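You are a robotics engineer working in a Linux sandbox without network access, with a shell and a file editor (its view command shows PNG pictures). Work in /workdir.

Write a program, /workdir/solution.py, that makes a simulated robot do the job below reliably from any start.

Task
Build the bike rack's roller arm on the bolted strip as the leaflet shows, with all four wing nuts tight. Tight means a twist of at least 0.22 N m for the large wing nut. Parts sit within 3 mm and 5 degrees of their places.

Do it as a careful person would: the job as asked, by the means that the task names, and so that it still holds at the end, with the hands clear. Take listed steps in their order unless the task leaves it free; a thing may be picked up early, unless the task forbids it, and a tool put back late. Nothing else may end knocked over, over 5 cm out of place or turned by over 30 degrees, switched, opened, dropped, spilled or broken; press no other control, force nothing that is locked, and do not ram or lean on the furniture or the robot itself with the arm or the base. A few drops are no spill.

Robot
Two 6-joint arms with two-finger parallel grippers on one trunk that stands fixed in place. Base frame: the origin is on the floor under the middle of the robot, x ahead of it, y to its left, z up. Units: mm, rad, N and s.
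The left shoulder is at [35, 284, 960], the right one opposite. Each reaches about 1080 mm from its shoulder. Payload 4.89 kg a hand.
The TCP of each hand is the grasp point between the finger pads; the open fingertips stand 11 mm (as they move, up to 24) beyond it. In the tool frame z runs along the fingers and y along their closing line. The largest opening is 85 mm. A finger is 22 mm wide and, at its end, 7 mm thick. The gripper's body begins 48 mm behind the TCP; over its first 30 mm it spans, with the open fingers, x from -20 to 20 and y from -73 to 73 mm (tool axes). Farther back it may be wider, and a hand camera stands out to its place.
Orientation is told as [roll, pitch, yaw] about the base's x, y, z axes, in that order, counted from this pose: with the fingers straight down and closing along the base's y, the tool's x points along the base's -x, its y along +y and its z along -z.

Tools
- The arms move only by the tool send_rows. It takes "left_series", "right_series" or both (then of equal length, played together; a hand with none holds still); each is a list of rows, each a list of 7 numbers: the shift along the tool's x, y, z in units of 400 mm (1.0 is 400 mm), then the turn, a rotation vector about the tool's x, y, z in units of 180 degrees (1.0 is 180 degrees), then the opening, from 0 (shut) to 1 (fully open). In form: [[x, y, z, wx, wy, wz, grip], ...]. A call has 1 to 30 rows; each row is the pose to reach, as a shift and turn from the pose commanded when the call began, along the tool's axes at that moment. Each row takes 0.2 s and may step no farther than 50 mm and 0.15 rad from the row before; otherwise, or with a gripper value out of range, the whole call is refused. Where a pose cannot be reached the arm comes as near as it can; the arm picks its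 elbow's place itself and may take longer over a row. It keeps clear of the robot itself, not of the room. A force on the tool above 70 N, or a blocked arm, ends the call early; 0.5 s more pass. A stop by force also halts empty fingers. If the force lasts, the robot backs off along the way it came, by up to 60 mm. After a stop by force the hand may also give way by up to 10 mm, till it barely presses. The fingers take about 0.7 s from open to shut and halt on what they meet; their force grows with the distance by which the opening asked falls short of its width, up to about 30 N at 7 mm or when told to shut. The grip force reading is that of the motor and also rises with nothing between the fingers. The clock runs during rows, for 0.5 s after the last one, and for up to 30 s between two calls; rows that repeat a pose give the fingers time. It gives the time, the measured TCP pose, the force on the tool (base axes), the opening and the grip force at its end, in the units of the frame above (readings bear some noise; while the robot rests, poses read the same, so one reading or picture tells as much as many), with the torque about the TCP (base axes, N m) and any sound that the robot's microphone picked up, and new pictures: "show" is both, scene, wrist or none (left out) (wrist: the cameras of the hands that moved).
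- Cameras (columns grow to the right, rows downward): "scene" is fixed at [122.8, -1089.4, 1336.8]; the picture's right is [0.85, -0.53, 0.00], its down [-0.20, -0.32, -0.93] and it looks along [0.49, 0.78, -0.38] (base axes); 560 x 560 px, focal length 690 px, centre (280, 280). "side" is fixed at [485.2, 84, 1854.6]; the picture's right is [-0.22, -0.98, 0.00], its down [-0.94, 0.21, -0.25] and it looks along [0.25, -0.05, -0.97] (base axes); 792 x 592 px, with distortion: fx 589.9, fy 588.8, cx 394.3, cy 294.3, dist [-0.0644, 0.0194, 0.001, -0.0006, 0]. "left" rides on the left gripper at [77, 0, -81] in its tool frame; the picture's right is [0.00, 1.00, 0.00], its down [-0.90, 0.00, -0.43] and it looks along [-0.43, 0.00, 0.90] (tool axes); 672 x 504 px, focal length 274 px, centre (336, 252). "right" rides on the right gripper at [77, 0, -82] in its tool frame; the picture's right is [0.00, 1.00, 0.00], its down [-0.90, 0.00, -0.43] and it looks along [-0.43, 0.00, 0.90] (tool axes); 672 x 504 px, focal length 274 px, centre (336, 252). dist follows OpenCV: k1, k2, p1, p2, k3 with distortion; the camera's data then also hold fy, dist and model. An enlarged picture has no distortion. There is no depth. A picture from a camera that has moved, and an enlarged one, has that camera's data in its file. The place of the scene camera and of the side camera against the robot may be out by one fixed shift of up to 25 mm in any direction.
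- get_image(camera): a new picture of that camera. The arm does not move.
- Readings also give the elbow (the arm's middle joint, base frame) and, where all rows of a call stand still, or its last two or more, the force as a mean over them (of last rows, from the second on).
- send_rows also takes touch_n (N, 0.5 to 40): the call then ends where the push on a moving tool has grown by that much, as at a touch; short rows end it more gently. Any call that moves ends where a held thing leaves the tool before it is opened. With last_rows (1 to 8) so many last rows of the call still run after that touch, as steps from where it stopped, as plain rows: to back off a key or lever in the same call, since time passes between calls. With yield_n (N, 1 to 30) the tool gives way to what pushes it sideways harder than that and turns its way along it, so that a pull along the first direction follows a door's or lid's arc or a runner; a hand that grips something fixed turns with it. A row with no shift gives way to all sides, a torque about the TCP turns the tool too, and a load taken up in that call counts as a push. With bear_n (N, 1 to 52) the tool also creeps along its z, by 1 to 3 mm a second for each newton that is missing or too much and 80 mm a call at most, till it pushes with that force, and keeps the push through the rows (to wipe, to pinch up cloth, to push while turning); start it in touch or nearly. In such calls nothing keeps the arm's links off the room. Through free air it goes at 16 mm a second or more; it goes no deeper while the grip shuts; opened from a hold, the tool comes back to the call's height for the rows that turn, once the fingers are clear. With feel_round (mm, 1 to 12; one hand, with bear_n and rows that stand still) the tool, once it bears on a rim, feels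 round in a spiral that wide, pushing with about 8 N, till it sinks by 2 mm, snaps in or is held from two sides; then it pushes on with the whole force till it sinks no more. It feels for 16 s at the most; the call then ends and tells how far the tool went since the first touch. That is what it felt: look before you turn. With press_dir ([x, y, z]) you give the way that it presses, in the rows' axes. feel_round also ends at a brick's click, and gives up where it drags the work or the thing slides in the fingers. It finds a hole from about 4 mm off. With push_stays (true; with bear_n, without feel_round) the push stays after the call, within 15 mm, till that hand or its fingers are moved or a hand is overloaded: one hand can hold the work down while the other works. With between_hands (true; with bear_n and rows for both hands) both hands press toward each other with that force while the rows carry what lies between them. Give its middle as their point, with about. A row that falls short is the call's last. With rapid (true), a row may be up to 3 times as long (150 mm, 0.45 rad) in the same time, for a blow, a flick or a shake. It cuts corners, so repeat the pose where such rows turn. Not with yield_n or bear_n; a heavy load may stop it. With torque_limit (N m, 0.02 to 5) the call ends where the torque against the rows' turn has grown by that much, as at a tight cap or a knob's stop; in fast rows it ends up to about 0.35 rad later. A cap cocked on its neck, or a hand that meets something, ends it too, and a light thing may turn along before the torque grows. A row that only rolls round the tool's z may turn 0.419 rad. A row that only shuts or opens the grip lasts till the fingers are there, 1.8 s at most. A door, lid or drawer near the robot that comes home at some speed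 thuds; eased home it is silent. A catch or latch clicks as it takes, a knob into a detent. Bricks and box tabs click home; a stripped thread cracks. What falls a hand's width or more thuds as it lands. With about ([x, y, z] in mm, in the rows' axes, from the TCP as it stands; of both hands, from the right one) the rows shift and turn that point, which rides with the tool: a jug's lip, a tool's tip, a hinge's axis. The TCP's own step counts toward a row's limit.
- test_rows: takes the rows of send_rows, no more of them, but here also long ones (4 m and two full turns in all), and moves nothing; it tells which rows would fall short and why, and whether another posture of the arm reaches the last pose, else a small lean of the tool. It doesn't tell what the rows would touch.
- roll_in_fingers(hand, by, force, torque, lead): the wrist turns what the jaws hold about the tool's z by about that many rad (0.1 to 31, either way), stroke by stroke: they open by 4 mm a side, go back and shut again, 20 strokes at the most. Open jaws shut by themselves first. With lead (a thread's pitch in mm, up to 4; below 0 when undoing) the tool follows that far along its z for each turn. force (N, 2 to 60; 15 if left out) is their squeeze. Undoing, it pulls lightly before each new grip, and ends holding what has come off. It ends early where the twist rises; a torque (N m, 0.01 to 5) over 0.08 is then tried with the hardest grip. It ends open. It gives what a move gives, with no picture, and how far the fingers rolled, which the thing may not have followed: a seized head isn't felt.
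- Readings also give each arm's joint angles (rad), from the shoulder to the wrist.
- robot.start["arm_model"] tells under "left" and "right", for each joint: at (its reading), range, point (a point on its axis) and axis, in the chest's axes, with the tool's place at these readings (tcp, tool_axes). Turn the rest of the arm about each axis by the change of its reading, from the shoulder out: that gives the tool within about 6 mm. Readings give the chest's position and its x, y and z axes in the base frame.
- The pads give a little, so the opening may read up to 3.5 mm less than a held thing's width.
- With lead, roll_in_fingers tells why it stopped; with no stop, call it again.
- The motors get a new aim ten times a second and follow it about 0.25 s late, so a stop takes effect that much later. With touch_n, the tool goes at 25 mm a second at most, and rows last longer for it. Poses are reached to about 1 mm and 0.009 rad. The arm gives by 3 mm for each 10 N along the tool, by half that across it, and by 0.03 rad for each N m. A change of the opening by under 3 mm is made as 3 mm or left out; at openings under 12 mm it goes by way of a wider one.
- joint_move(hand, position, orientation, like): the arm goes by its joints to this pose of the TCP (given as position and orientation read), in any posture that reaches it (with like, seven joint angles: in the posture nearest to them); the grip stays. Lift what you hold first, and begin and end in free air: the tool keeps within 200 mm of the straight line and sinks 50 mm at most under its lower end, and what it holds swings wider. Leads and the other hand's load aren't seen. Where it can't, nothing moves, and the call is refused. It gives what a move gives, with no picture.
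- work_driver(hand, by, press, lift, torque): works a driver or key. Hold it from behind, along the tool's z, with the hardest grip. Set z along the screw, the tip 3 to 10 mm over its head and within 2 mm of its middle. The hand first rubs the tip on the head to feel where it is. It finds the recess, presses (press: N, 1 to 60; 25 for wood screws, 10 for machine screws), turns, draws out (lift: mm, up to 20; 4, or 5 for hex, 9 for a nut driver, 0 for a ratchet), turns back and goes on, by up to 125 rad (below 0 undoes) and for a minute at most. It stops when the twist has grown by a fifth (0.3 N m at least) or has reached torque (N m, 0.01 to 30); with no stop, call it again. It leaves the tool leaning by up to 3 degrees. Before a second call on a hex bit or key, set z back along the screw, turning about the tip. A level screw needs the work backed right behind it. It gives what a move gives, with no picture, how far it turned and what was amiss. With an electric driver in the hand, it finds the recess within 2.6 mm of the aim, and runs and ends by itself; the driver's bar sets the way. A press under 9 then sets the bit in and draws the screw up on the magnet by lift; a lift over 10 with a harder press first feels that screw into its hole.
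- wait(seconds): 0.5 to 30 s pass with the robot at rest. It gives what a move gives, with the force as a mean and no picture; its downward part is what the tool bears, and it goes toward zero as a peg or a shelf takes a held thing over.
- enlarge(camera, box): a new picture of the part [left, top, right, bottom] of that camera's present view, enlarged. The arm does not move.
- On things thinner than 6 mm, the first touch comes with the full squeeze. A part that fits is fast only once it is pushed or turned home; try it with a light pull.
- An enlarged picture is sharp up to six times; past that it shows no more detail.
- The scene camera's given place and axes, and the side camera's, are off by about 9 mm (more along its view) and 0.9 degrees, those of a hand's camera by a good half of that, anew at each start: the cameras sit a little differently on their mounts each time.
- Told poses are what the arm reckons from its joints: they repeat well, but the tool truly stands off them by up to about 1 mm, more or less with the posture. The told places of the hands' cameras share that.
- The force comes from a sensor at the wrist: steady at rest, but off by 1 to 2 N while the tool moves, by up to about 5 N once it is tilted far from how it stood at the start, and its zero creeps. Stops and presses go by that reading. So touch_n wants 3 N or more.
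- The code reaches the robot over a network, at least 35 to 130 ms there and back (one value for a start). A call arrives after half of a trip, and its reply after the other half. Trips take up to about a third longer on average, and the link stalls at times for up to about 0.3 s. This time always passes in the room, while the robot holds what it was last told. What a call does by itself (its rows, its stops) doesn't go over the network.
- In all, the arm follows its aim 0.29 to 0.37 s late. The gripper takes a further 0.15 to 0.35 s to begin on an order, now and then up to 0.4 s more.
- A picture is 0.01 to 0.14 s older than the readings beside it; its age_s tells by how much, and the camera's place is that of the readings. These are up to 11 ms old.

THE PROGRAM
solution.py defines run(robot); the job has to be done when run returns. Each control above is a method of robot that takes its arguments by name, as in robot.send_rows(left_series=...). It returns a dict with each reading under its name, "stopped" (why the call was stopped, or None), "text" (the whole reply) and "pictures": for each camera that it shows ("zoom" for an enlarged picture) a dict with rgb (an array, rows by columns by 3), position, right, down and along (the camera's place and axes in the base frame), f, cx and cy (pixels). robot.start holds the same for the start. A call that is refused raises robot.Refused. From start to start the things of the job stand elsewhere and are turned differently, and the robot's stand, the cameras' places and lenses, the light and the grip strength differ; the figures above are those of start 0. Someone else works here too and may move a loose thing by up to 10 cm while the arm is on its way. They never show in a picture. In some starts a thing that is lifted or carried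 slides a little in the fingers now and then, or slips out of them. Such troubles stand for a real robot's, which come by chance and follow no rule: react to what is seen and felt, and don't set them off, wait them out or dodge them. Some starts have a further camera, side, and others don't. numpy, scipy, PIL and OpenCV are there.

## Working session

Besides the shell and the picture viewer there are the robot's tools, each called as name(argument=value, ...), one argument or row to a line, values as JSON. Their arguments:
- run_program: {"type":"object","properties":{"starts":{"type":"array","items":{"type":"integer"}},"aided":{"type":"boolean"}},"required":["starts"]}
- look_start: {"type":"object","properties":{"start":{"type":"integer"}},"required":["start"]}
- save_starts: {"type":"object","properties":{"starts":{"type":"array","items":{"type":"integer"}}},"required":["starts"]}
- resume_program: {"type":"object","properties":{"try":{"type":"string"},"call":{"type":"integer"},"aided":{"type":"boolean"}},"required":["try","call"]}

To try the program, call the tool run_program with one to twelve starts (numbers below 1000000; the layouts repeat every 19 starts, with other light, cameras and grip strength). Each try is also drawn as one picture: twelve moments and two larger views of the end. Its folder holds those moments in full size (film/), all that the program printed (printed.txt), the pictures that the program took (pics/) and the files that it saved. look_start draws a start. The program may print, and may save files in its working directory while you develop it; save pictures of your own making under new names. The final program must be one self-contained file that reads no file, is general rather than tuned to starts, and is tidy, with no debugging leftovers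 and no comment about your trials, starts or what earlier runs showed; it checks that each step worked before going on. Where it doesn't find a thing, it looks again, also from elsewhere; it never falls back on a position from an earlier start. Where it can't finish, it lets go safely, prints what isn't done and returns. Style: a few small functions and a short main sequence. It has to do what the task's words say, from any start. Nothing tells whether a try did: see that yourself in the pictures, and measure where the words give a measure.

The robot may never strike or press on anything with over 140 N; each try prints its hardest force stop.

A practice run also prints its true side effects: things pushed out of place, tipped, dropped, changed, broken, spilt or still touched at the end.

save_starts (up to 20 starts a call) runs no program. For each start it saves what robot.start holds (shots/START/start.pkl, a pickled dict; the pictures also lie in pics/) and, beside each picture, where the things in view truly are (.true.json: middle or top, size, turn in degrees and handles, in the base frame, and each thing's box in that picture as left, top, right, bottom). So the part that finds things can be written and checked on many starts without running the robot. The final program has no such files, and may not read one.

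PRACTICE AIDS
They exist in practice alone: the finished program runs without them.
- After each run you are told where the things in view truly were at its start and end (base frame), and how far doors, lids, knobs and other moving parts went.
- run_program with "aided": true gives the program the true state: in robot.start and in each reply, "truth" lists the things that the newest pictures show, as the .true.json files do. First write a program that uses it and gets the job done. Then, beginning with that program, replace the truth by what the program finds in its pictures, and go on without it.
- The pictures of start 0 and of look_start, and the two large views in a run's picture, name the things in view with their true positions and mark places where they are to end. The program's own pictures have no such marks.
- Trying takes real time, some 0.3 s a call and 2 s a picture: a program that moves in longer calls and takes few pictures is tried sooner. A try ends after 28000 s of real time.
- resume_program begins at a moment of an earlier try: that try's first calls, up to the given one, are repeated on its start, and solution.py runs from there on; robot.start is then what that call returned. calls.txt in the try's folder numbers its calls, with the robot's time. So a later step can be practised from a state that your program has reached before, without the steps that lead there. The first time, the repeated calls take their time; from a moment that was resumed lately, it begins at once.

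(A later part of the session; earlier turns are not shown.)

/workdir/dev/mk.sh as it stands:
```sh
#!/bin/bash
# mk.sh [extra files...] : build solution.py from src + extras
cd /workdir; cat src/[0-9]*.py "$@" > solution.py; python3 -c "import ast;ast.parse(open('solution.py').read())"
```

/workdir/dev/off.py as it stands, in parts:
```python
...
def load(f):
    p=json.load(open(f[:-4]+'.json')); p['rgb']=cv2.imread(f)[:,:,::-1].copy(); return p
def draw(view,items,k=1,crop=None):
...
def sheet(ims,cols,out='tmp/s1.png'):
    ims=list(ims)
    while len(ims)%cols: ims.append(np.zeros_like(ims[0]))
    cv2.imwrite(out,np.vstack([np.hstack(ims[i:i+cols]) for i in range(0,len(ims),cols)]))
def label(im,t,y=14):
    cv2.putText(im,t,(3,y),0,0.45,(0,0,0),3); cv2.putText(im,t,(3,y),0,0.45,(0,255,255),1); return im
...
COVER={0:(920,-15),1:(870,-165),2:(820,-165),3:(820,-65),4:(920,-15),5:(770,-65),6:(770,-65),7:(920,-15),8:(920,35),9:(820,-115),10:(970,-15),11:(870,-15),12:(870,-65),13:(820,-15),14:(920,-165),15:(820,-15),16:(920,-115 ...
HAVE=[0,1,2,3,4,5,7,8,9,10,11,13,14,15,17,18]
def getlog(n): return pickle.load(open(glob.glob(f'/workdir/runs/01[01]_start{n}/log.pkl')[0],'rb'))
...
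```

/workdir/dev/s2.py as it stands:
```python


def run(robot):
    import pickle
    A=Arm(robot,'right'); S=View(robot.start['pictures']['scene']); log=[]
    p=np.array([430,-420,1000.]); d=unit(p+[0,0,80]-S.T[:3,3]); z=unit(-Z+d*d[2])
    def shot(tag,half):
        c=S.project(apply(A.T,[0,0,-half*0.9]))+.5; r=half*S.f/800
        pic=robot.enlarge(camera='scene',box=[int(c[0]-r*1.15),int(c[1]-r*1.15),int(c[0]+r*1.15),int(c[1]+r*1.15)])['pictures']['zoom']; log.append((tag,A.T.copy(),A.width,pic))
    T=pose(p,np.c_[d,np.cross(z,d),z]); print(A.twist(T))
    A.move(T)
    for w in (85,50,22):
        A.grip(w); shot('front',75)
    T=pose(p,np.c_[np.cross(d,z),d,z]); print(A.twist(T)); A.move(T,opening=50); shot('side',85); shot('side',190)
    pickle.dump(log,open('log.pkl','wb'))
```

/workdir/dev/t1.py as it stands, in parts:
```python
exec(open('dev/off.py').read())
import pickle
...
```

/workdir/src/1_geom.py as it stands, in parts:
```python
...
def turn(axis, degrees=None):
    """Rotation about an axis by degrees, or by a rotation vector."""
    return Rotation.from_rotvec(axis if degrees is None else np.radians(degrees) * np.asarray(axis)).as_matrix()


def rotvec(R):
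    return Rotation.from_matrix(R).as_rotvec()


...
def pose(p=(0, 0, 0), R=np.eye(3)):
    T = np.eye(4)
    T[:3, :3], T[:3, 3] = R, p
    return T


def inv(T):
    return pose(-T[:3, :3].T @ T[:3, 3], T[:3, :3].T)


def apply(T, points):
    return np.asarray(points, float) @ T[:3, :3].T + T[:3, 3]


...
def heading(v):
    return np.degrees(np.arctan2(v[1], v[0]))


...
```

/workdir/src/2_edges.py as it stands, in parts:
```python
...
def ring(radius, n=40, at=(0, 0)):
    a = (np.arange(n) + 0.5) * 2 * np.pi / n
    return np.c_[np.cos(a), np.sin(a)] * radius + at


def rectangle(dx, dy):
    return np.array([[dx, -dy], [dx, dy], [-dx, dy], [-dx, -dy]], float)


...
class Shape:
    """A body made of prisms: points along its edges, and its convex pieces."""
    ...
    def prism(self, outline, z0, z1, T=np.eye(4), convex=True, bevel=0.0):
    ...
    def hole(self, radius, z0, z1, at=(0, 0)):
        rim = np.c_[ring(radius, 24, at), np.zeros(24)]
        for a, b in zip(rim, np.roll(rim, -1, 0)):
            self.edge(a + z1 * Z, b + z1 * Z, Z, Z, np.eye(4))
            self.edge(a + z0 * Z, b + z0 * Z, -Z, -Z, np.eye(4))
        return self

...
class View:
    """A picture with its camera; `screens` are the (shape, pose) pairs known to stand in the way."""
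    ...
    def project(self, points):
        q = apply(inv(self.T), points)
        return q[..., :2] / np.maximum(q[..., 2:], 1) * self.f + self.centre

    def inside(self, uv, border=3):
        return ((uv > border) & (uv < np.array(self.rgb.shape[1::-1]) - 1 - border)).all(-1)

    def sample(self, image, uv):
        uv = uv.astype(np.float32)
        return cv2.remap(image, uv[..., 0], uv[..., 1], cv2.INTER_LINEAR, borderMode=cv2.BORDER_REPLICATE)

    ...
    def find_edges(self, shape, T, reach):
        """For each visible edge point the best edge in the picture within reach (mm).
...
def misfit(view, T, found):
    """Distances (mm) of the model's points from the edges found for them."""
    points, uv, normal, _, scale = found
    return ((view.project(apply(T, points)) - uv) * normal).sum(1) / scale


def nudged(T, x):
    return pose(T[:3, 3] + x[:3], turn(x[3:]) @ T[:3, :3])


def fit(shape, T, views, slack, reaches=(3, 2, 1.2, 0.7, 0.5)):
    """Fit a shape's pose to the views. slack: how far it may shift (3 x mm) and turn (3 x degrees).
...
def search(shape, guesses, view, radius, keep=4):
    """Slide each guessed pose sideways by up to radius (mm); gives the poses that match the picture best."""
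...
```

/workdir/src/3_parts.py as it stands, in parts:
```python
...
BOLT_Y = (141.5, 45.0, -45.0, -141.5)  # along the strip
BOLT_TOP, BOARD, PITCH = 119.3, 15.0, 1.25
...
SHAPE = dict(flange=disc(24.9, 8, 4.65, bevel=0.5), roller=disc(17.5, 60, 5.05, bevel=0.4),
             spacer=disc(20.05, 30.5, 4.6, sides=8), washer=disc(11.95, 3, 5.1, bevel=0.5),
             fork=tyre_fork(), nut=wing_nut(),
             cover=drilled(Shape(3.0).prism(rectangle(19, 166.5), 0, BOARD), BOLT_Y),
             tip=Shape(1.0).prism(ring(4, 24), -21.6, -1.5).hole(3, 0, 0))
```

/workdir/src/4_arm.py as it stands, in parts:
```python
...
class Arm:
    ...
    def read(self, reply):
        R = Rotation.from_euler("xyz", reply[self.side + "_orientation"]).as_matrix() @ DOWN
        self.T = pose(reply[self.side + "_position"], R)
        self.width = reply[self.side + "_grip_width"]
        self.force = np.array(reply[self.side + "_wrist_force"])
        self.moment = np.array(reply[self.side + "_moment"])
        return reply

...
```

View /workdir/tmp/s1.png

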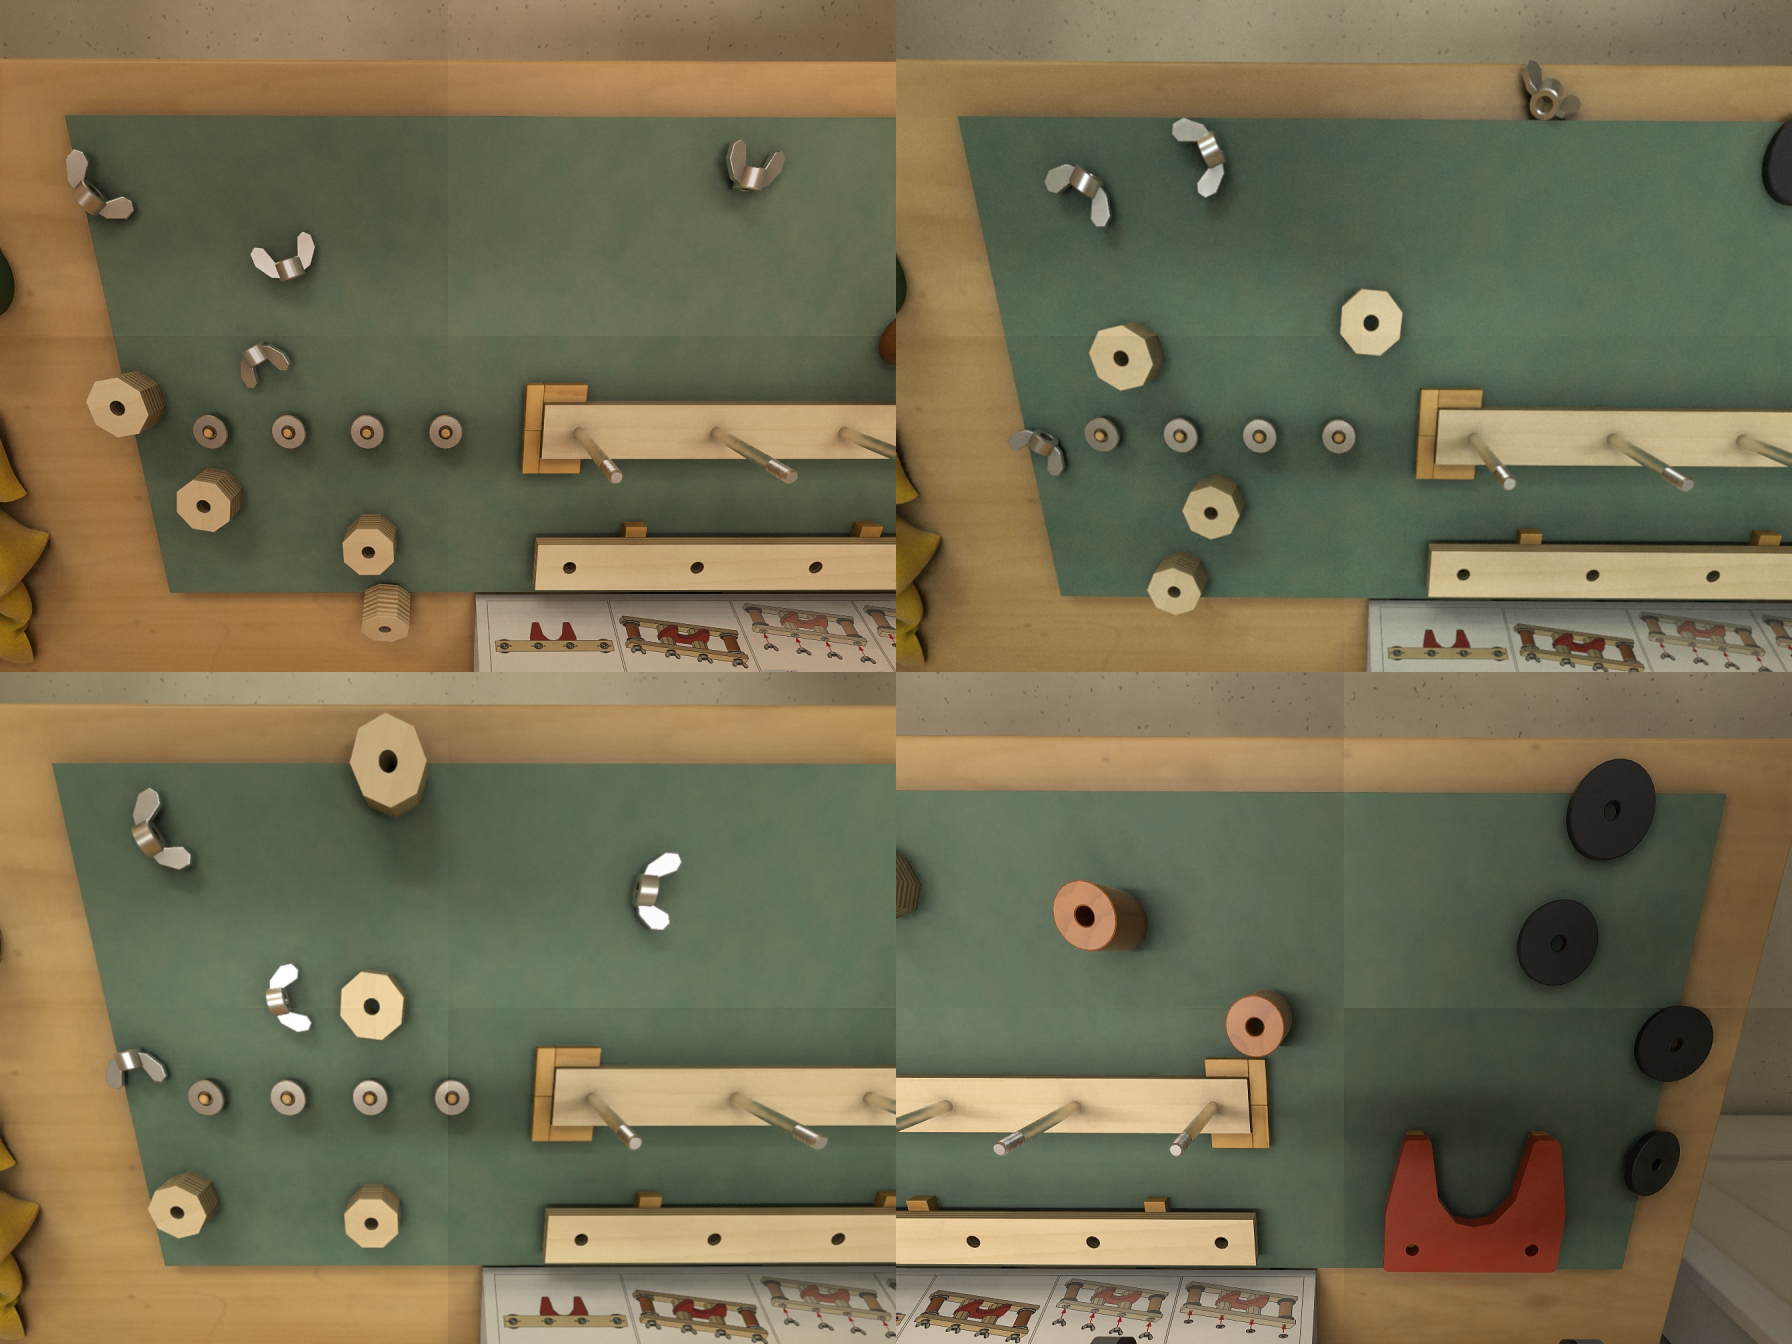

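```bash
cd /workdir; sed -i "s/box=\[int(c\[0\]-r\*1.15),int(c\[1\]-r\*1.15),int(c\[0\]+r\*1.15),int(c\[1\]+r\*1.15)\]/box=[int(np.clip(u,0,560)) for u in (*(c-r*1.15),*(c+r*1.15))]/" dev/s2.py; dev/mk.sh dev/s2.py
cat > tmp/hand.py <<'E'
exec(open('dev/off.py').read())
log=pickle.load(open(glob.glob('runs/013*/log.pkl')[0],'rb'))
ims=[]
for tag,T,w,p in log:
    v=View(p); big=len(ims)==4; k=1.3 if big else 3.2; n=600
    g=(np.arange(n)-n/2)/k; zc=-170 if big else -60
    U,W=np.meshgrid(g,g+zc)
    P=np.stack([0*U,U,W],-1) if tag=='front' else np.stack([U,0*U,W],-1)
    im=np.ascontiguousarray((255*(v.sample(v.rgb,v.project(apply(T,P)))/255)**0.55)[:,:,::-1].astype(np.uint8))
    st=50 if big else 20
    for t in range(-400,400,st):
        x=int(n/2+t*k); y=int(n/2+(t-zc)*k)
        cv2.line(im,(x,0),(x,n),(255,0,255),1); cv2.line(im,(0,y),(n,y),(255,0,255),1); cv2.putText(im,str(t),(x+2,n-5),0,.4,(0,255,255)); cv2.putText(im,str(t),(2,y-2),0,.4,(0,255,255))
    ims.append(label(im,f'{tag} {w}',30))
sheet(ims,3)
E
```

```text
(no output)
```

run_program(
  starts=[0],
)

```text
start 0: the program ran to its end; ended at 18 s after 11 calls; force stops 0; side effects: none; picture: runs/013_start0/film.png
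truly, at the start (base frame, mm): tyre flange middle [864.0, 449.0, 755.0], turned -12.0 degrees; tyre flange middle [645.0, 376.0, 756.0], turned 98.0 degrees; oiled roller middle [704.0, 74.0, 782.0], turned -45.0 degrees; tyre flange middle [778.0, 444.0, 756.0], turned 74.0 degrees; tyre flange middle [716.0, 355.0, 756.0], turned 101.0 degrees; oiled roller middle [762.0, 165.0, 782.0], turned -85.0 degrees; short spacer middle [683.0, -68.0, 767.0], turned -25.0 degrees; short spacer middle [749.0, -363.0, 767.0], turned 145.0 degrees; short spacer middle [930.0, -441.0, 767.0], turned 2.0 degrees; short spacer middle [751.0, -455.0, 767.0], turned -22.0 degrees; tyre fork middle [892.0, 315.0, 771.0], turned -90.0 degrees; cover strip middle [920.0, -15.0, 771.0], turned -90.0 degrees; wide washer middle [820.0, -250.0, 765.0], turned -90.0 degrees; wide washer middle [820.0, -305.0, 765.0], turned -90.0 degrees; wide washer middle [820.0, -360.0, 765.0], turned -90.0 degrees; wide washer middle [820.0, -415.0, 765.0], turned -90.0 degrees
truly, at the end (base frame, mm): tyre flange middle [864.0, 449.0, 755.0], turned -12.0 degrees; tyre flange middle [645.0, 376.0, 756.0], turned 98.0 degrees; oiled roller middle [704.0, 74.0, 782.0], turned -45.0 degrees; tyre flange middle [778.0, 444.0, 756.0], turned 74.0 degrees; tyre flange middle [716.0, 355.0, 756.0], turned 101.0 degrees; oiled roller middle [762.0, 165.0, 782.0], turned -85.0 degrees; short spacer middle [683.0, -68.0, 767.0], turned -25.0 degrees; short spacer middle [749.0, -363.0, 767.0], turned 145.0 degrees; short spacer middle [930.0, -441.0, 767.0], turned 2.0 degrees; short spacer middle [751.0, -455.0, 767.0], turned -22.0 degrees; tyre fork middle [892.0, 315.0, 771.0], turned -90.0 degrees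; cover strip middle [920.0, -15.0, 771.0], turned -90.0 degrees; wide washer middle [820.0, -250.0, 765.0], turned -90.0 degrees; wide washer middle [820.0, -305.0, 765.0], turned -90.0 degrees; wide washer middle [820.0, -360.0, 765.0], turned -90.0 degrees; wide washer middle [820.0, -415.0, 765.0], turned -90.0 degrees
-106.61335860760593
-16.613358607605928
```

```bash
cd /workdir; python3 tmp/hand.py
```

```text
(no output)
```

View /workdir/tmp/s1.png

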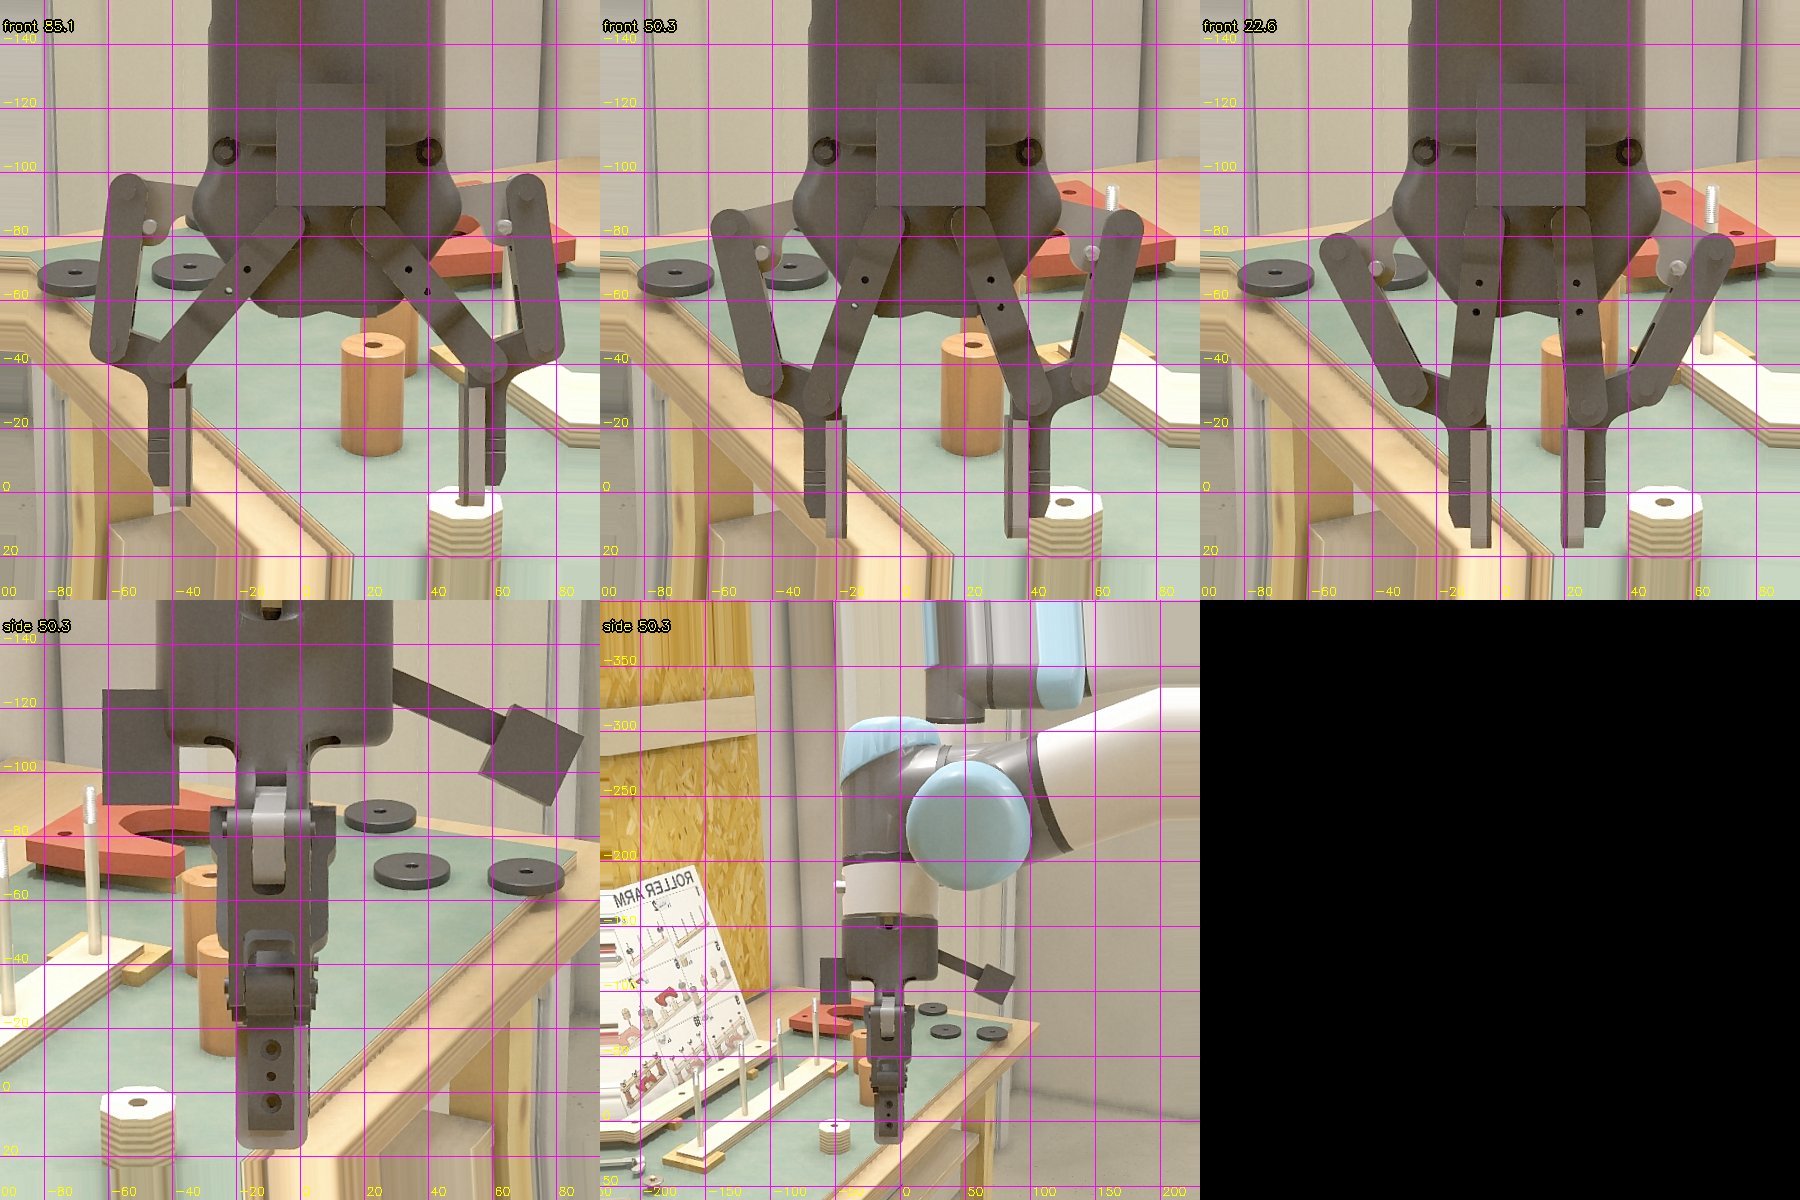

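```bash
cd /workdir
cat > dev/c1.py <<'E'
exec(open('dev/off.py').read())
import time
MAT=np.array([[-195,-450],[133,457]])
def top_view(view,image,frame,xs,ys):
    uv=view.project(apply(frame,np.stack(np.broadcast_arrays(xs[:,None],ys[None],0.0),-1)))
    return view.sample(image,uv),view.inside(uv)
def rough_bench(view):
    green=np.log(view.tone[...,1]/view.tone[...,0])
    x,y=np.meshgrid(np.arange(-232,170,4.),np.arange(-488,496,4.),indexing='ij')
    pattern=(x>MAT[0,0])&(x<MAT[1,0])&(y>MAT[0,1])&(y<MAT[1,1])&~((abs(abs(x-50)-50)<21)&(abs(y)<170))
    xs,ys=np.arange(-550,550,4.),np.arange(-850,850,4.); best=[]
    for yaw in range(-24,25,2):
        frame=pose([750,0,752],turn(Z,yaw))
        top,seen=top_view(view,green,frame,xs,ys)
        m=cv2.matchTemplate(np.where(seen,top,np.median(top[seen])),pattern.astype(np.float32),cv2.TM_CCOEFF)
        i,j=np.unravel_index(m.argmax(),m.shape)
        best.append((m.max(),frame@pose([xs[i]-x[0,0],ys[j]-y[0,0],0])))
    return max(best,key=lambda e:e[0])[1]
def strip_shape():
    s=Shape(3.0).prism(rectangle(19,166.5),0,BOARD)
    s.edges=s.edges[(s.edges[:,2]>14)|(abs(s.edges[:,1])<140)]
    for y in BOLT_Y:
        s.prism(ring(4,12,(0,y)),BOLT_TOP-21.6,BOLT_TOP-1.5)
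    return s
STRIP=strip_shape()
def best_fit(shape,guesses,view,radius,slack,keep=3):
    return max((fit(shape,T,[view],slack) for T in search(shape,guesses,view,radius,keep)),key=lambda e:e[1])
def calibrate(views,bodies):
    shapes=[b[0] for b in bodies]; poses=[b[1] for b in bodies]; mount=np.eye(4)
    seen=[[best_fit(s,[T@pose(R=turn(Z,a)) for a in (-1,0,1)],v,12,[3,3,4,1,1,1],2) for s,T in bodies] for v in views]
    sh=np.array([[e[1] for e in r] for r in seen]); seen=[[e[0] for e in r] for r in seen]
    for reach in (1.0,1.0,0.7):
        found=[[v.find_edges(s,T,reach) for s,T in zip(shapes,row)] for v,row in zip(views,seen)]
        def errors(x):
            for v in views: v.T=v.told@mount@pose(x[:3],turn(x[3:6]))
            now=[nudged(T,d) for T,d in zip(poses,x[6:].reshape(-1,6))]
            return np.concatenate([misfit(v,T,f)*np.sqrt(f[3]) for v,row in zip(views,found) for T,f in zip(now,row)])
        n=1+len(bodies)
        x=least_squares(errors,np.zeros(6*n),loss='soft_l1' if reach==1 else 'cauchy',f_scale=0.2,x_scale=[1,1,1,.003,.003,.003]*n,max_nfev=15).x; e=errors(x)
        mount=mount@pose(x[:3],turn(x[3:6])); poses=[nudged(T,d) for T,d in zip(poses,x[6:].reshape(-1,6))]
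        seen=[poses]*len(views)
    return mount,poses,np.median(abs(e)),sh
if __name__=='__main__':
  out={}
  for n in HAVE:
    log=getlog(n); t0=time.time(); B=rough_bench(View(log[0][3])); c=np.array([*COVER[n],752.])-[100,0,0]
    print(n,'rough',B[:3,3]-c,round(heading(B[:3,0])),round(time.time()-t0,2))
    for side in ('left','right'):
        V=[View(p) for tag,s,T,p in log if s==side and tag=='cal']; t0=time.time()
        M,P,e,sh=calibrate(V,[(STRIP,B),(SHAPE['cover'],B@pose([100,0,12]))]); t1=time.time()-t0
        M1,P1,_,_=calibrate(V,[(STRIP,B)]); M2,P2,_,_=calibrate(V,[(SHAPE['cover'],B@pose([100,0,12]))])
        D=lambda M_:np.r_[(inv(M)@M_)[:3,3],np.degrees(rotvec((inv(M)@M_)[:3,:3]))]
        print('  ',side[0],M[:3,3].round(1),'strip',(P[0][:3,3]-c).round(1),'cov',(P[1][:3,3]-c-[100,0,12]).round(1),f'e{e:.2f} sh{sh.min():.2f} t{t1:.1f}','dS',abs(D(M1)[:3]).max().round(1),'dC',abs(D(M2)[:3]).max().round(1))
        out[n,side]=M,P
  pickle.dump(out,open('tmp/cal.pkl','wb'))
E
python3 dev/c1.py
```

```text
0 rough [ 4.72 -4.4   0.  ] 2 0.26
   l [-1.   2.7 -9.2] strip [-0.6 -2.4 -0. ] cov [ 0.1 -0.  -2.1] e0.14 sh0.38 t0.7 dS 1.9 dC 1.3
   r [-3.   2.7  3.3] strip [-2.4 -1.4 -0.6] cov [-2.6  1.8 -1.8] e0.15 sh0.31 t0.6 dS 2.4 dC 3.6
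1 rough [7.5  7.86 0.  ] 2 0.19
   l [-0.9 -2.9 -6.5] strip [-0.4  1.1 -0.3] cov [ 0.5  0.9 -3. ] e0.18 sh0.35 t0.6 dS 1.3 dC 1.5
   r [ 0.2  2.6 -4.8] strip [ 0.4 -0.2  1.2] cov [ 0.5 -0.   0.8] e0.20 sh0.41 t0.6 dS 0.9 dC 2.1
2 rough [-4.05 10.6   0.  ] 6 0.2
   l [-0.4  5.2 -8.6] strip [-4.8  7.2 10.5] cov [-5.6 10.7  6.8] e0.04 sh0.14 t0.7 dS 11.5 dC 14.0
   r [-0.8 -5.6 -0.5] strip [-3.1  8.7  1.6] cov [ 12.3  21.  -16.6] e0.03 sh0.13 t0.6 dS 26.4 dC 2.6
3 rough [ 7.27 17.3   0.  ] 4 0.19
   l [ -0.9  -0.9 -15.8] strip [-6.6 10.3 16.4] cov [-6.7 22.5 11. ] e0.04 sh0.14 t0.6 dS 5.2 dC 7.9
   r [-8.7 -6.5 23.1] strip [ 13.2  14.9 -21.4] cov [ 11.9  26.8 -24. ] e0.11 sh0.19 t0.6 dS 7.4 dC 16.5
4 rough [ 0.86 -8.54  0.  ] 2 0.19
   l [ 6.5  1.2 -2.3] strip [-2.1 -4.4  0.1] cov [-1.7 -0.  -1.4] e0.11 sh0.40 t0.6 dS 1.5 dC 0.8
   r [-2.4  1.   2.9] strip [-1.6  1.5 -0.2] cov [-1.4  1.3 -0.6] e0.15 sh0.28 t0.6 dS 2.1 dC 0.9
5 rough [ 4.93 -5.23  0.  ] 6 0.19
   l [ 1.  -3.1  0.8] strip [  0.5 -11.1   0.6] cov [-2.4  1.6 -0. ] e0.07 sh0.17 t0.6 dS 1.2 dC 3.1
   r [ 6.9  7.3 15.7] strip [ 7.8 15.2 -3.8] cov [ 15.3   5.7 -10.9] e0.08 sh0.22 t0.6 dS 17.9 dC 6.2
7 rough [-3.13 -8.68  0.  ] 2 0.19
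   l [-0.3 -0.9 -2. ] strip [-0.8 -1.2 -1.4] cov [-0.4  0.1 -2.1] e0.18 sh0.56 t0.6 dS 1.0 dC 1.9
   r [-1.   3.3 -0.2] strip [-0.8 -2.   1.1] cov [-1.2  2.1  0.6] e0.15 sh0.63 t0.6 dS 1.4 dC 2.7
8 rough [  7.46 -18.29   0.  ] 2 0.18
   l [ -1.1 -24.1  46.8] strip [ 30.8 -27.7 -43.6] cov [ 30.  -15.3 -44.4] e0.12 sh0.20 t0.6 dS 6.5 dC 14.2
   r [-4.8 -0.7 -4. ] strip [ 0.6 -9.6  0.2] cov [ 0.3  0.7 -0.1] e0.13 sh0.37 t0.6 dS 2.1 dC 2.1
9 rough [ 0.15 -2.77  0.  ] 6 0.18
   l [3.2 4.2 2.9] strip [-1.4 -1.  -1.5] cov [-2.3 -1.8 -1.5] e0.10 sh0.19 t0.6 dS 6.2 dC 41.2
   r [7.6 1.2 8.8] strip [ 3.6  1.5 -4.5] cov [10.1  0.9 -7.9] e0.02 sh0.20 t0.6 dS 16.4 dC 9.3
10 rough [-9.3  -3.15  0.  ] 2 0.19
   l [0.6 4.4 6.6] strip [-0.9 -0.4 -0.2] cov [-0.8 -0.9 -0.3] e0.14 sh0.35 t0.6 dS 9.1 dC 0.8
   r [ 1. -1. -6.] strip [-0.   0.6  1. ] cov [-0.1  0.4  0.3] e0.15 sh0.26 t0.7 dS 1.4 dC 2.5
11 rough [ 6. 17.  0.] 0 0.19
   l [-3.2 -0.2  2.6] strip [-1.   2.5  1.6] cov [-0.2  8.9  1.3] e0.11 sh0.50 t0.6 dS 5.2 dC 12.9
   r [-4.6  2.1  1.3] strip [-1.2  4.1 -0.5] cov [-1.3  7.5 -0.8] e0.09 sh0.53 t0.6 dS 1.2 dC 5.1
13 rough [  2.46 -10.02   0.  ] 6 0.17
   l [ -1.6  -2.1 -10.9] strip [ -4.2 -13.   12.3] cov [-8.8  3.1 10.6] e0.04 sh0.17 t0.6 dS 6.0 dC 8.0
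   r [ 1.4 -2.6 20.2] strip [  7.3   5.2 -13.8] cov [ 13.3   6.8 -13.4] e0.05 sh0.20 t0.6 dS 11.8 dC 17.2
14 rough [ 4. -5.  0.] 0 0.17
   l [ 7.8 -4.1 -4.9] strip [-0.3  1.   0.2] cov [ 0.1  1.3 -0.3] e0.18 sh0.37 t0.6 dS 0.4 dC 0.9
   r [  0.7  -1.  -12.7] strip [ 0.2 -3.7 -1. ] cov [ 0.5  0.8 -2.1] e0.15 sh0.54 t0.6 dS 0.8 dC 1.7
15 rough [-2.94 -1.34  0.  ] 4 0.18
   l [-6.4 -7.8  8.5] strip [ 3.7 -7.5 -3.7] cov [ 3.7  1.  -5.3] e0.05 sh0.20 t0.6 dS 4.8 dC 4.5
   r [ 4.4 -4.1  3.6] strip [2.5 3.3 1.7] cov [2.6 1.6 0.3] e0.08 sh0.24 t0.6 dS 20.7 dC 35.6
17 rough [ -1.69 -14.73   0.  ] 2 0.19
   l [ 6.6 -4.9  4.1] strip [ 0.9 -6.1 -3.7] cov [ 1.2 -0.8 -4.6] e0.12 sh0.48 t0.6 dS 7.4 dC 28.9
   r [ 3.1 -2.5  0.3] strip [ 2.4 -3.  -3. ] cov [ 2.8 -1.5 -5.4] e0.12 sh0.34 t0.6 dS 2.7 dC 8.4
18 rough [13.82  6.11  0.  ] 2 0.18
   l [  0.2  -0.9 -11.5] strip [1.5 6.2 0.7] cov [ 2.2 -0.  -1.7] e0.17 sh0.33 t0.6 dS 0.9 dC 18.6
   r [-5.1  0.7 -2.8] strip [ 0.8 -2.   0.9] cov [0.7 1.2 0.4] e0.17 sh0.25 t0.6 dS 10.1 dC 43.4
```

```bash
cd /workdir; python3 - <<'E'
__name__='x'
exec(open('dev/c1.py').read())
ims=[]
for n in (2,5,10,11):
    v=View(getlog(n)[0][3]); c=np.array([*COVER[n],752.])-[100,0,0]
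    top,seen=top_view(v,v.rgb,pose(c),np.arange(-300,300,1.5),np.arange(-600,600,1.5)); im=np.ascontiguousarray(top[:,:,::-1].astype(np.uint8))
    cv2.rectangle(im,(int((600-450)/1.5),int((300-195)/1.5)),(int((600+457)/1.5),int((300+133)/1.5)),(255,0,255),1); ims.append(im)
sheet(ims,2)
E
```

```text
(no output)
```

View /workdir/tmp/s1.png

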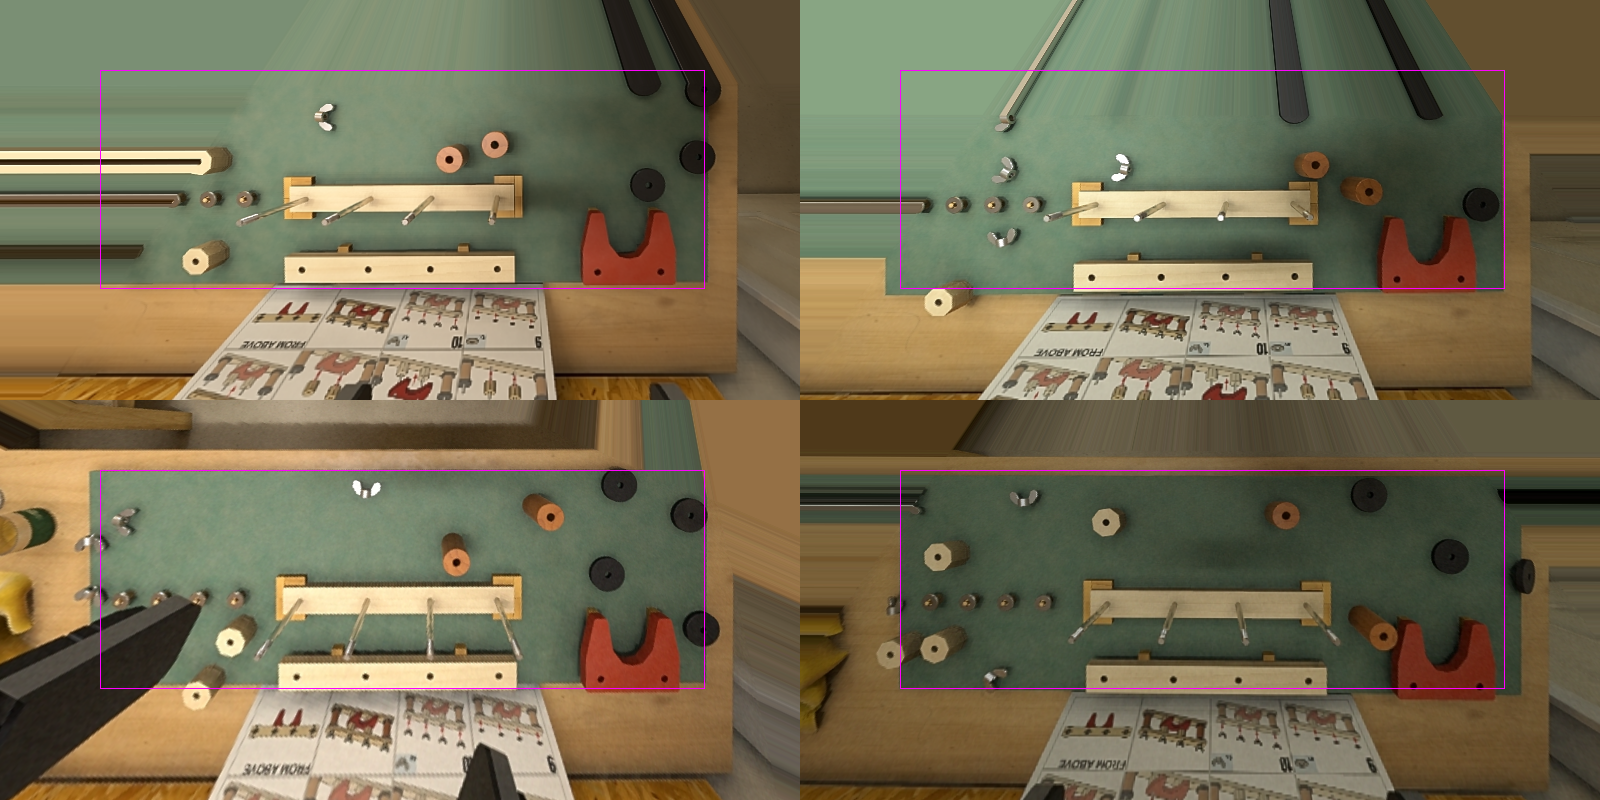

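```bash
cd /workdir; cat > dev/c1.py <<'E'
exec(open('dev/off.py').read())
import time
def top_view(view,image,frame,xs,ys):
    uv=view.project(apply(frame,np.stack(np.broadcast_arrays(xs[:,None],ys[None],0.0),-1)))
    return view.sample(image,uv),view.inside(uv)
def rough_bench(view):
    red=np.log(view.tone[...,0]**2/view.tone[...,1])
    x,y=np.meshgrid(np.arange(-60,119,3.),np.arange(-225,226,3.),indexing='ij')
    pattern=((abs(abs(x-50)-50)<20)&(abs(y)<167))|((abs(x)<32)&(abs(abs(y)-160)<21))
    xs,ys=np.arange(-360,420,3.),np.arange(-600,600,3.); best=[]
    for yaw in np.arange(-24,25,1.5):
        frame=pose([750,0,772],turn(Z,yaw))
        top,seen=top_view(view,red,frame,xs,ys)
        m=cv2.matchTemplate(np.where(seen,top,np.median(top[seen]))+np.random.rand(*top.shape).astype(np.float32)*.02,pattern.astype(np.float32),cv2.TM_CCOEFF_NORMED)
        i,j=np.unravel_index(m.argmax(),m.shape)
        best.append((m.max(),frame@pose([xs[i]-x[0,0],ys[j]-y[0,0],-20])))
    return max(best,key=lambda e:e[0])[::-1]
def strip_shape(cover):
    s=Shape(3.0).prism(rectangle(19,166.5),0,BOARD)
    s.edges=s.edges[(s.edges[:,2]>14)|(abs(s.edges[:,1])<140)]
    for y in BOLT_Y:
        s.prism(ring(4,12,(0,y)),BOLT_TOP-21.6,BOLT_TOP-1.5)
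    if cover:
        s.prism(rectangle(19,166.5)+[100,0],12,27)
        for y in BOLT_Y: s.hole(4.7,12,27,(100,y))
    return s
STRIP=strip_shape(0); BOTH=strip_shape(1)
def best_fit(shape,guesses,view,radius,slack,keep=3,**k):
    return max((fit(shape,T,[view],slack,**k) for T in search(shape,guesses,view,radius,keep)),key=lambda e:e[1])
def calibrate(views,shape,T):
    mount=np.eye(4)
    seen=[best_fit(shape,[T@pose([0,0,z],turn(Z,a)) for a in (-1.5,0,1.5) for z in (-12,0,12)],v,24,[5,5,8,1.5,1.5,1.5],3,reaches=(4,3,2,1.2,.8)) for v in views]
    sh=np.array([e[1] for e in seen]); seen=[e[0] for e in seen]
    for reach in (1.0,1.0,0.7):
        found=[v.find_edges(shape,P,reach) for v,P in zip(views,seen)]
        def errors(x):
            for v in views: v.T=v.told@mount@pose(x[:3],turn(x[3:6]))
            return np.concatenate([misfit(v,nudged(T,x[6:]),f)*np.sqrt(f[3]) for v,f in zip(views,found)])
        x=np.zeros(12)
        for loss in ('linear','cauchy'): x=least_squares(errors,x,loss=loss,f_scale=0.25,x_scale=[1,1,1,.003,.003,.003]*2,max_nfev=15).x
        e=errors(x); mount=mount@pose(x[:3],turn(x[3:6])); T=nudged(T,x[6:]); seen=[T]*len(views)
    return mount,T,np.median(abs(e)),sh
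if __name__=='__main__':
  out={}
  for n in HAVE:
    log=getlog(n); t0=time.time(); B,q=rough_bench(View(log[0][3])); c=np.array([*COVER[n],752.])-[100,0,0]
    print(n,'rough',B[:2,3]-c[:2],round(heading(B[:3,0]),1),f'{q:.2f}',end='')
    for side in ('left','right'):
        V=[View(p) for tag,s,T,p in log if s==side and tag=='cal']; t0=time.time()
        M,P,e,sh=calibrate(V,BOTH,B); t1=time.time()-t0
        print(' |',M[:3,3].round(1),(P[:3,3]-c).round(1),np.degrees(rotvec(P[:3,:3])),f'e{e:.2f} sh{sh.min():.2f}',end='')
        out[n,side]=M,P
    print(f' t{t1:.1f}')
  pickle.dump(out,open('tmp/cal.pkl','wb'))
E
python3 dev/c1.py
```

```text
0 rough [-1.  0.] 0.0 0.85 | [ -0.7   2.3 -10.8] [-1.4 -0.4 -0.5] [-0.07  0.03  0.17] e0.19 sh0.68 | [-2.8  2.4  2.1] [-2.5  1.  -1.2] [0.12 0.21 0.04] e0.25 sh0.70 t0.6
1 rough [-2.  3.] 0.0 0.86 | [-0.8 -3.1 -7.8] [-0.8  0.5 -1. ] [-0.13  0.2   0.2 ] e0.25 sh0.63 | [ 0.3  2.3 -4.8] [0.4 0.  1. ] [ 0.06  0.09 -0.1 ] e0.22 sh0.70 t0.6
2 rough [-9.  3.] 0.0 0.85 | [ 2.2  2.9 -4.3] [ 0.9  1.2 -0.2] [ 0.24 -0.17 -0.32] e0.18 sh0.32 | [-4.5 -0.1  7.5] [ 0.8  0.1 -0.6] [ 0.19 -0.04 -0.45] e0.33 sh0.62 t0.6
3 rough [4.44 5.65] -1.5 0.85 | [-4.3 -1.9  5.9] [ 1.8 -0.9 -1.1] [-0.09 -0.44 -0.03] e0.23 sh0.62 | [  5.4   3.1 -10.3] [ 0.4 -2.4 -0.2] [-0.11  0.03 -0.26] e0.23 sh0.71 t0.6
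4 rough [-4. -9.] 0.0 0.88 | [ 6.9  0.8 -2.9] [-2.2  0.2 -0.9] [ 0.11  0.02 -0.09] e0.17 sh0.59 | [-2.9  1.   3.1] [-1.5  1.4 -0.6] [ 0.03  0.05 -0.01] e0.16 sh0.70 t0.6
5 rough [  2. -10.] 0.0 0.83 | [ 2.5 -2.4  0.9] [-1.1 -0.8 -0.6] [ 0.02 -0.07 -0.1 ] e0.17 sh0.80 | [-2.6  1.9  2.1] [-2.  -0.5 -0.1] [-0.06  0.06  0.03] e0.20 sh0.71 t0.5
7 rough [-7. -3.] 0.0 0.86 | [ 0.3 -0.6 -2.3] [-1.2 -0.8 -1.3] [-0.2   0.03  0.21] e0.24 sh0.66 | [ 0.1  3.4 -1.3] [-0.8  1.   0.7] [ 0.02 -0.06  0.22] e0.24 sh0.60 t0.6
8 rough [ 2. -8.] 0.0 0.85 | [ 4.8 -6.3 -6.8] [-0.3  1.2 -0.1] [ 0.24 -0.09 -0.39] e0.26 sh0.73 | [-4.  -1.2 -4.9] [ 0.7  0.5 -0. ] [ 0.07  0.06 -0.03] e0.17 sh0.77 t0.5
9 rough [-3. -8.] 0.0 0.88 | [3.3 5.  2.3] [ 0.3 -1.9  0. ] [-0.26  0.06  0.11] e0.20 sh0.65 | [4.  2.4 1.8] [ 1.6  0.1 -1.3] [ 0.29  0.04 -0.55] e0.34 sh0.59 t0.6
10 rough [-12.   0.] 0.0 0.86 | [0.6 4.4 6.9] [-0.8 -0.3 -0.6] [ 0.19 -0.11 -0.2 ] e0.18 sh0.37 | [ 1.3 -0.9 -7.4] [-0.3  0.2  0.6] [ 0.2  -0.09 -0.18] e0.24 sh0.26 t0.7
11 rough [-2.  9.] 0.0 0.90 | [-3.3 -1.   6.7] [ 0.3  1.8 -0.6] [ 0.04 -0.1  -0.14] e0.20 sh0.78 | [-2.6  2.1  1.1] [-0.6 -0.1 -0.4] [-0.14  0.14  0.15] e0.18 sh0.75 t0.6
13 rough [ 3. -3.] 0.0 0.85 | [-0.4 -4.9 -1.3] [-1.5  0.9 -0.5] [ 0.22 -0.14 -0.42] e0.29 sh0.71 | [1.4 0.4 6.7] [-0.4  0.7 -0. ] [ 0.1   0.02 -0.08] e0.29 sh0.67 t0.6
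14 rough [-2.42 -4.83] -1.5 0.84 | [ 7.7 -4.3 -4.1] [ 0.1  0.8 -0.6] [-0.04 -0.12 -0.01] e0.25 sh0.43 | [ -0.1  -1.2 -13.4] [ 0.2  0.7 -1.6] [-0.06  0.08  0.12] e0.20 sh0.56 t0.7
15 rough [-3.  0.] 0.0 0.88 | [-1.4 -0.4  2.9] [-0.8  0.7  0.2] [ 0.01 -0.2  -0.  ] e0.25 sh0.75 | [-1.2 -5.3  5.1] [0.7 1.4 0. ] [ 0.02 -0.28  0.15] e0.30 sh0.67 t0.7
17 rough [-7. -6.] 0.0 0.86 | [ 12.2   8.2 -26.1] [-17.8  29.7  14.2] [  7.83  -3.99 -12.38] e0.17 sh0.32 | [ 6.1 -1.7 -7. ] [-0.3  2.2  0. ] [ 0.44  0.03 -0.61] e0.30 sh0.52 t0.8
18 rough [4. 4.] 0.0 0.89 | [  0.3  -0.9 -11.6] [ 2.2  0.2 -1.9] [ 0.15 -0.14 -0.21] e0.23 sh0.77 | [-2.6 -2.  -3.4] [1.8 1.2 0.6] [ 0.5   0.01 -0.8 ] e0.30 sh0.61 t0.7
```

```bash
cd /workdir; python3 - <<'E'
__name__='x'
exec(open('dev/c1.py').read())
ims=[]
for n,side in ((17,'left'),(10,'right'),(2,'left')):
    log=getlog(n); B,q=rough_bench(View(log[0][3]))
    for v in [View(p) for tag,s,T,p in log if s==side and tag=='cal']:
        T,s=best_fit(BOTH,[B@pose([0,0,z],turn(Z,a)) for a in (-1.5,0,1.5) for z in (-12,0,12)],v,24,[5,5,8,1.5,1.5,1.5],3,reaches=(4,3,2,1.2,.8))
        ims.append(label(cv2.resize(draw(v,[(BOTH,T)]),(448,336),interpolation=cv2.INTER_AREA),f'{s:.2f} {(T-B)[:3,3].round()}'))
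sheet(ims,4)
E
```

```text
(no output)
```

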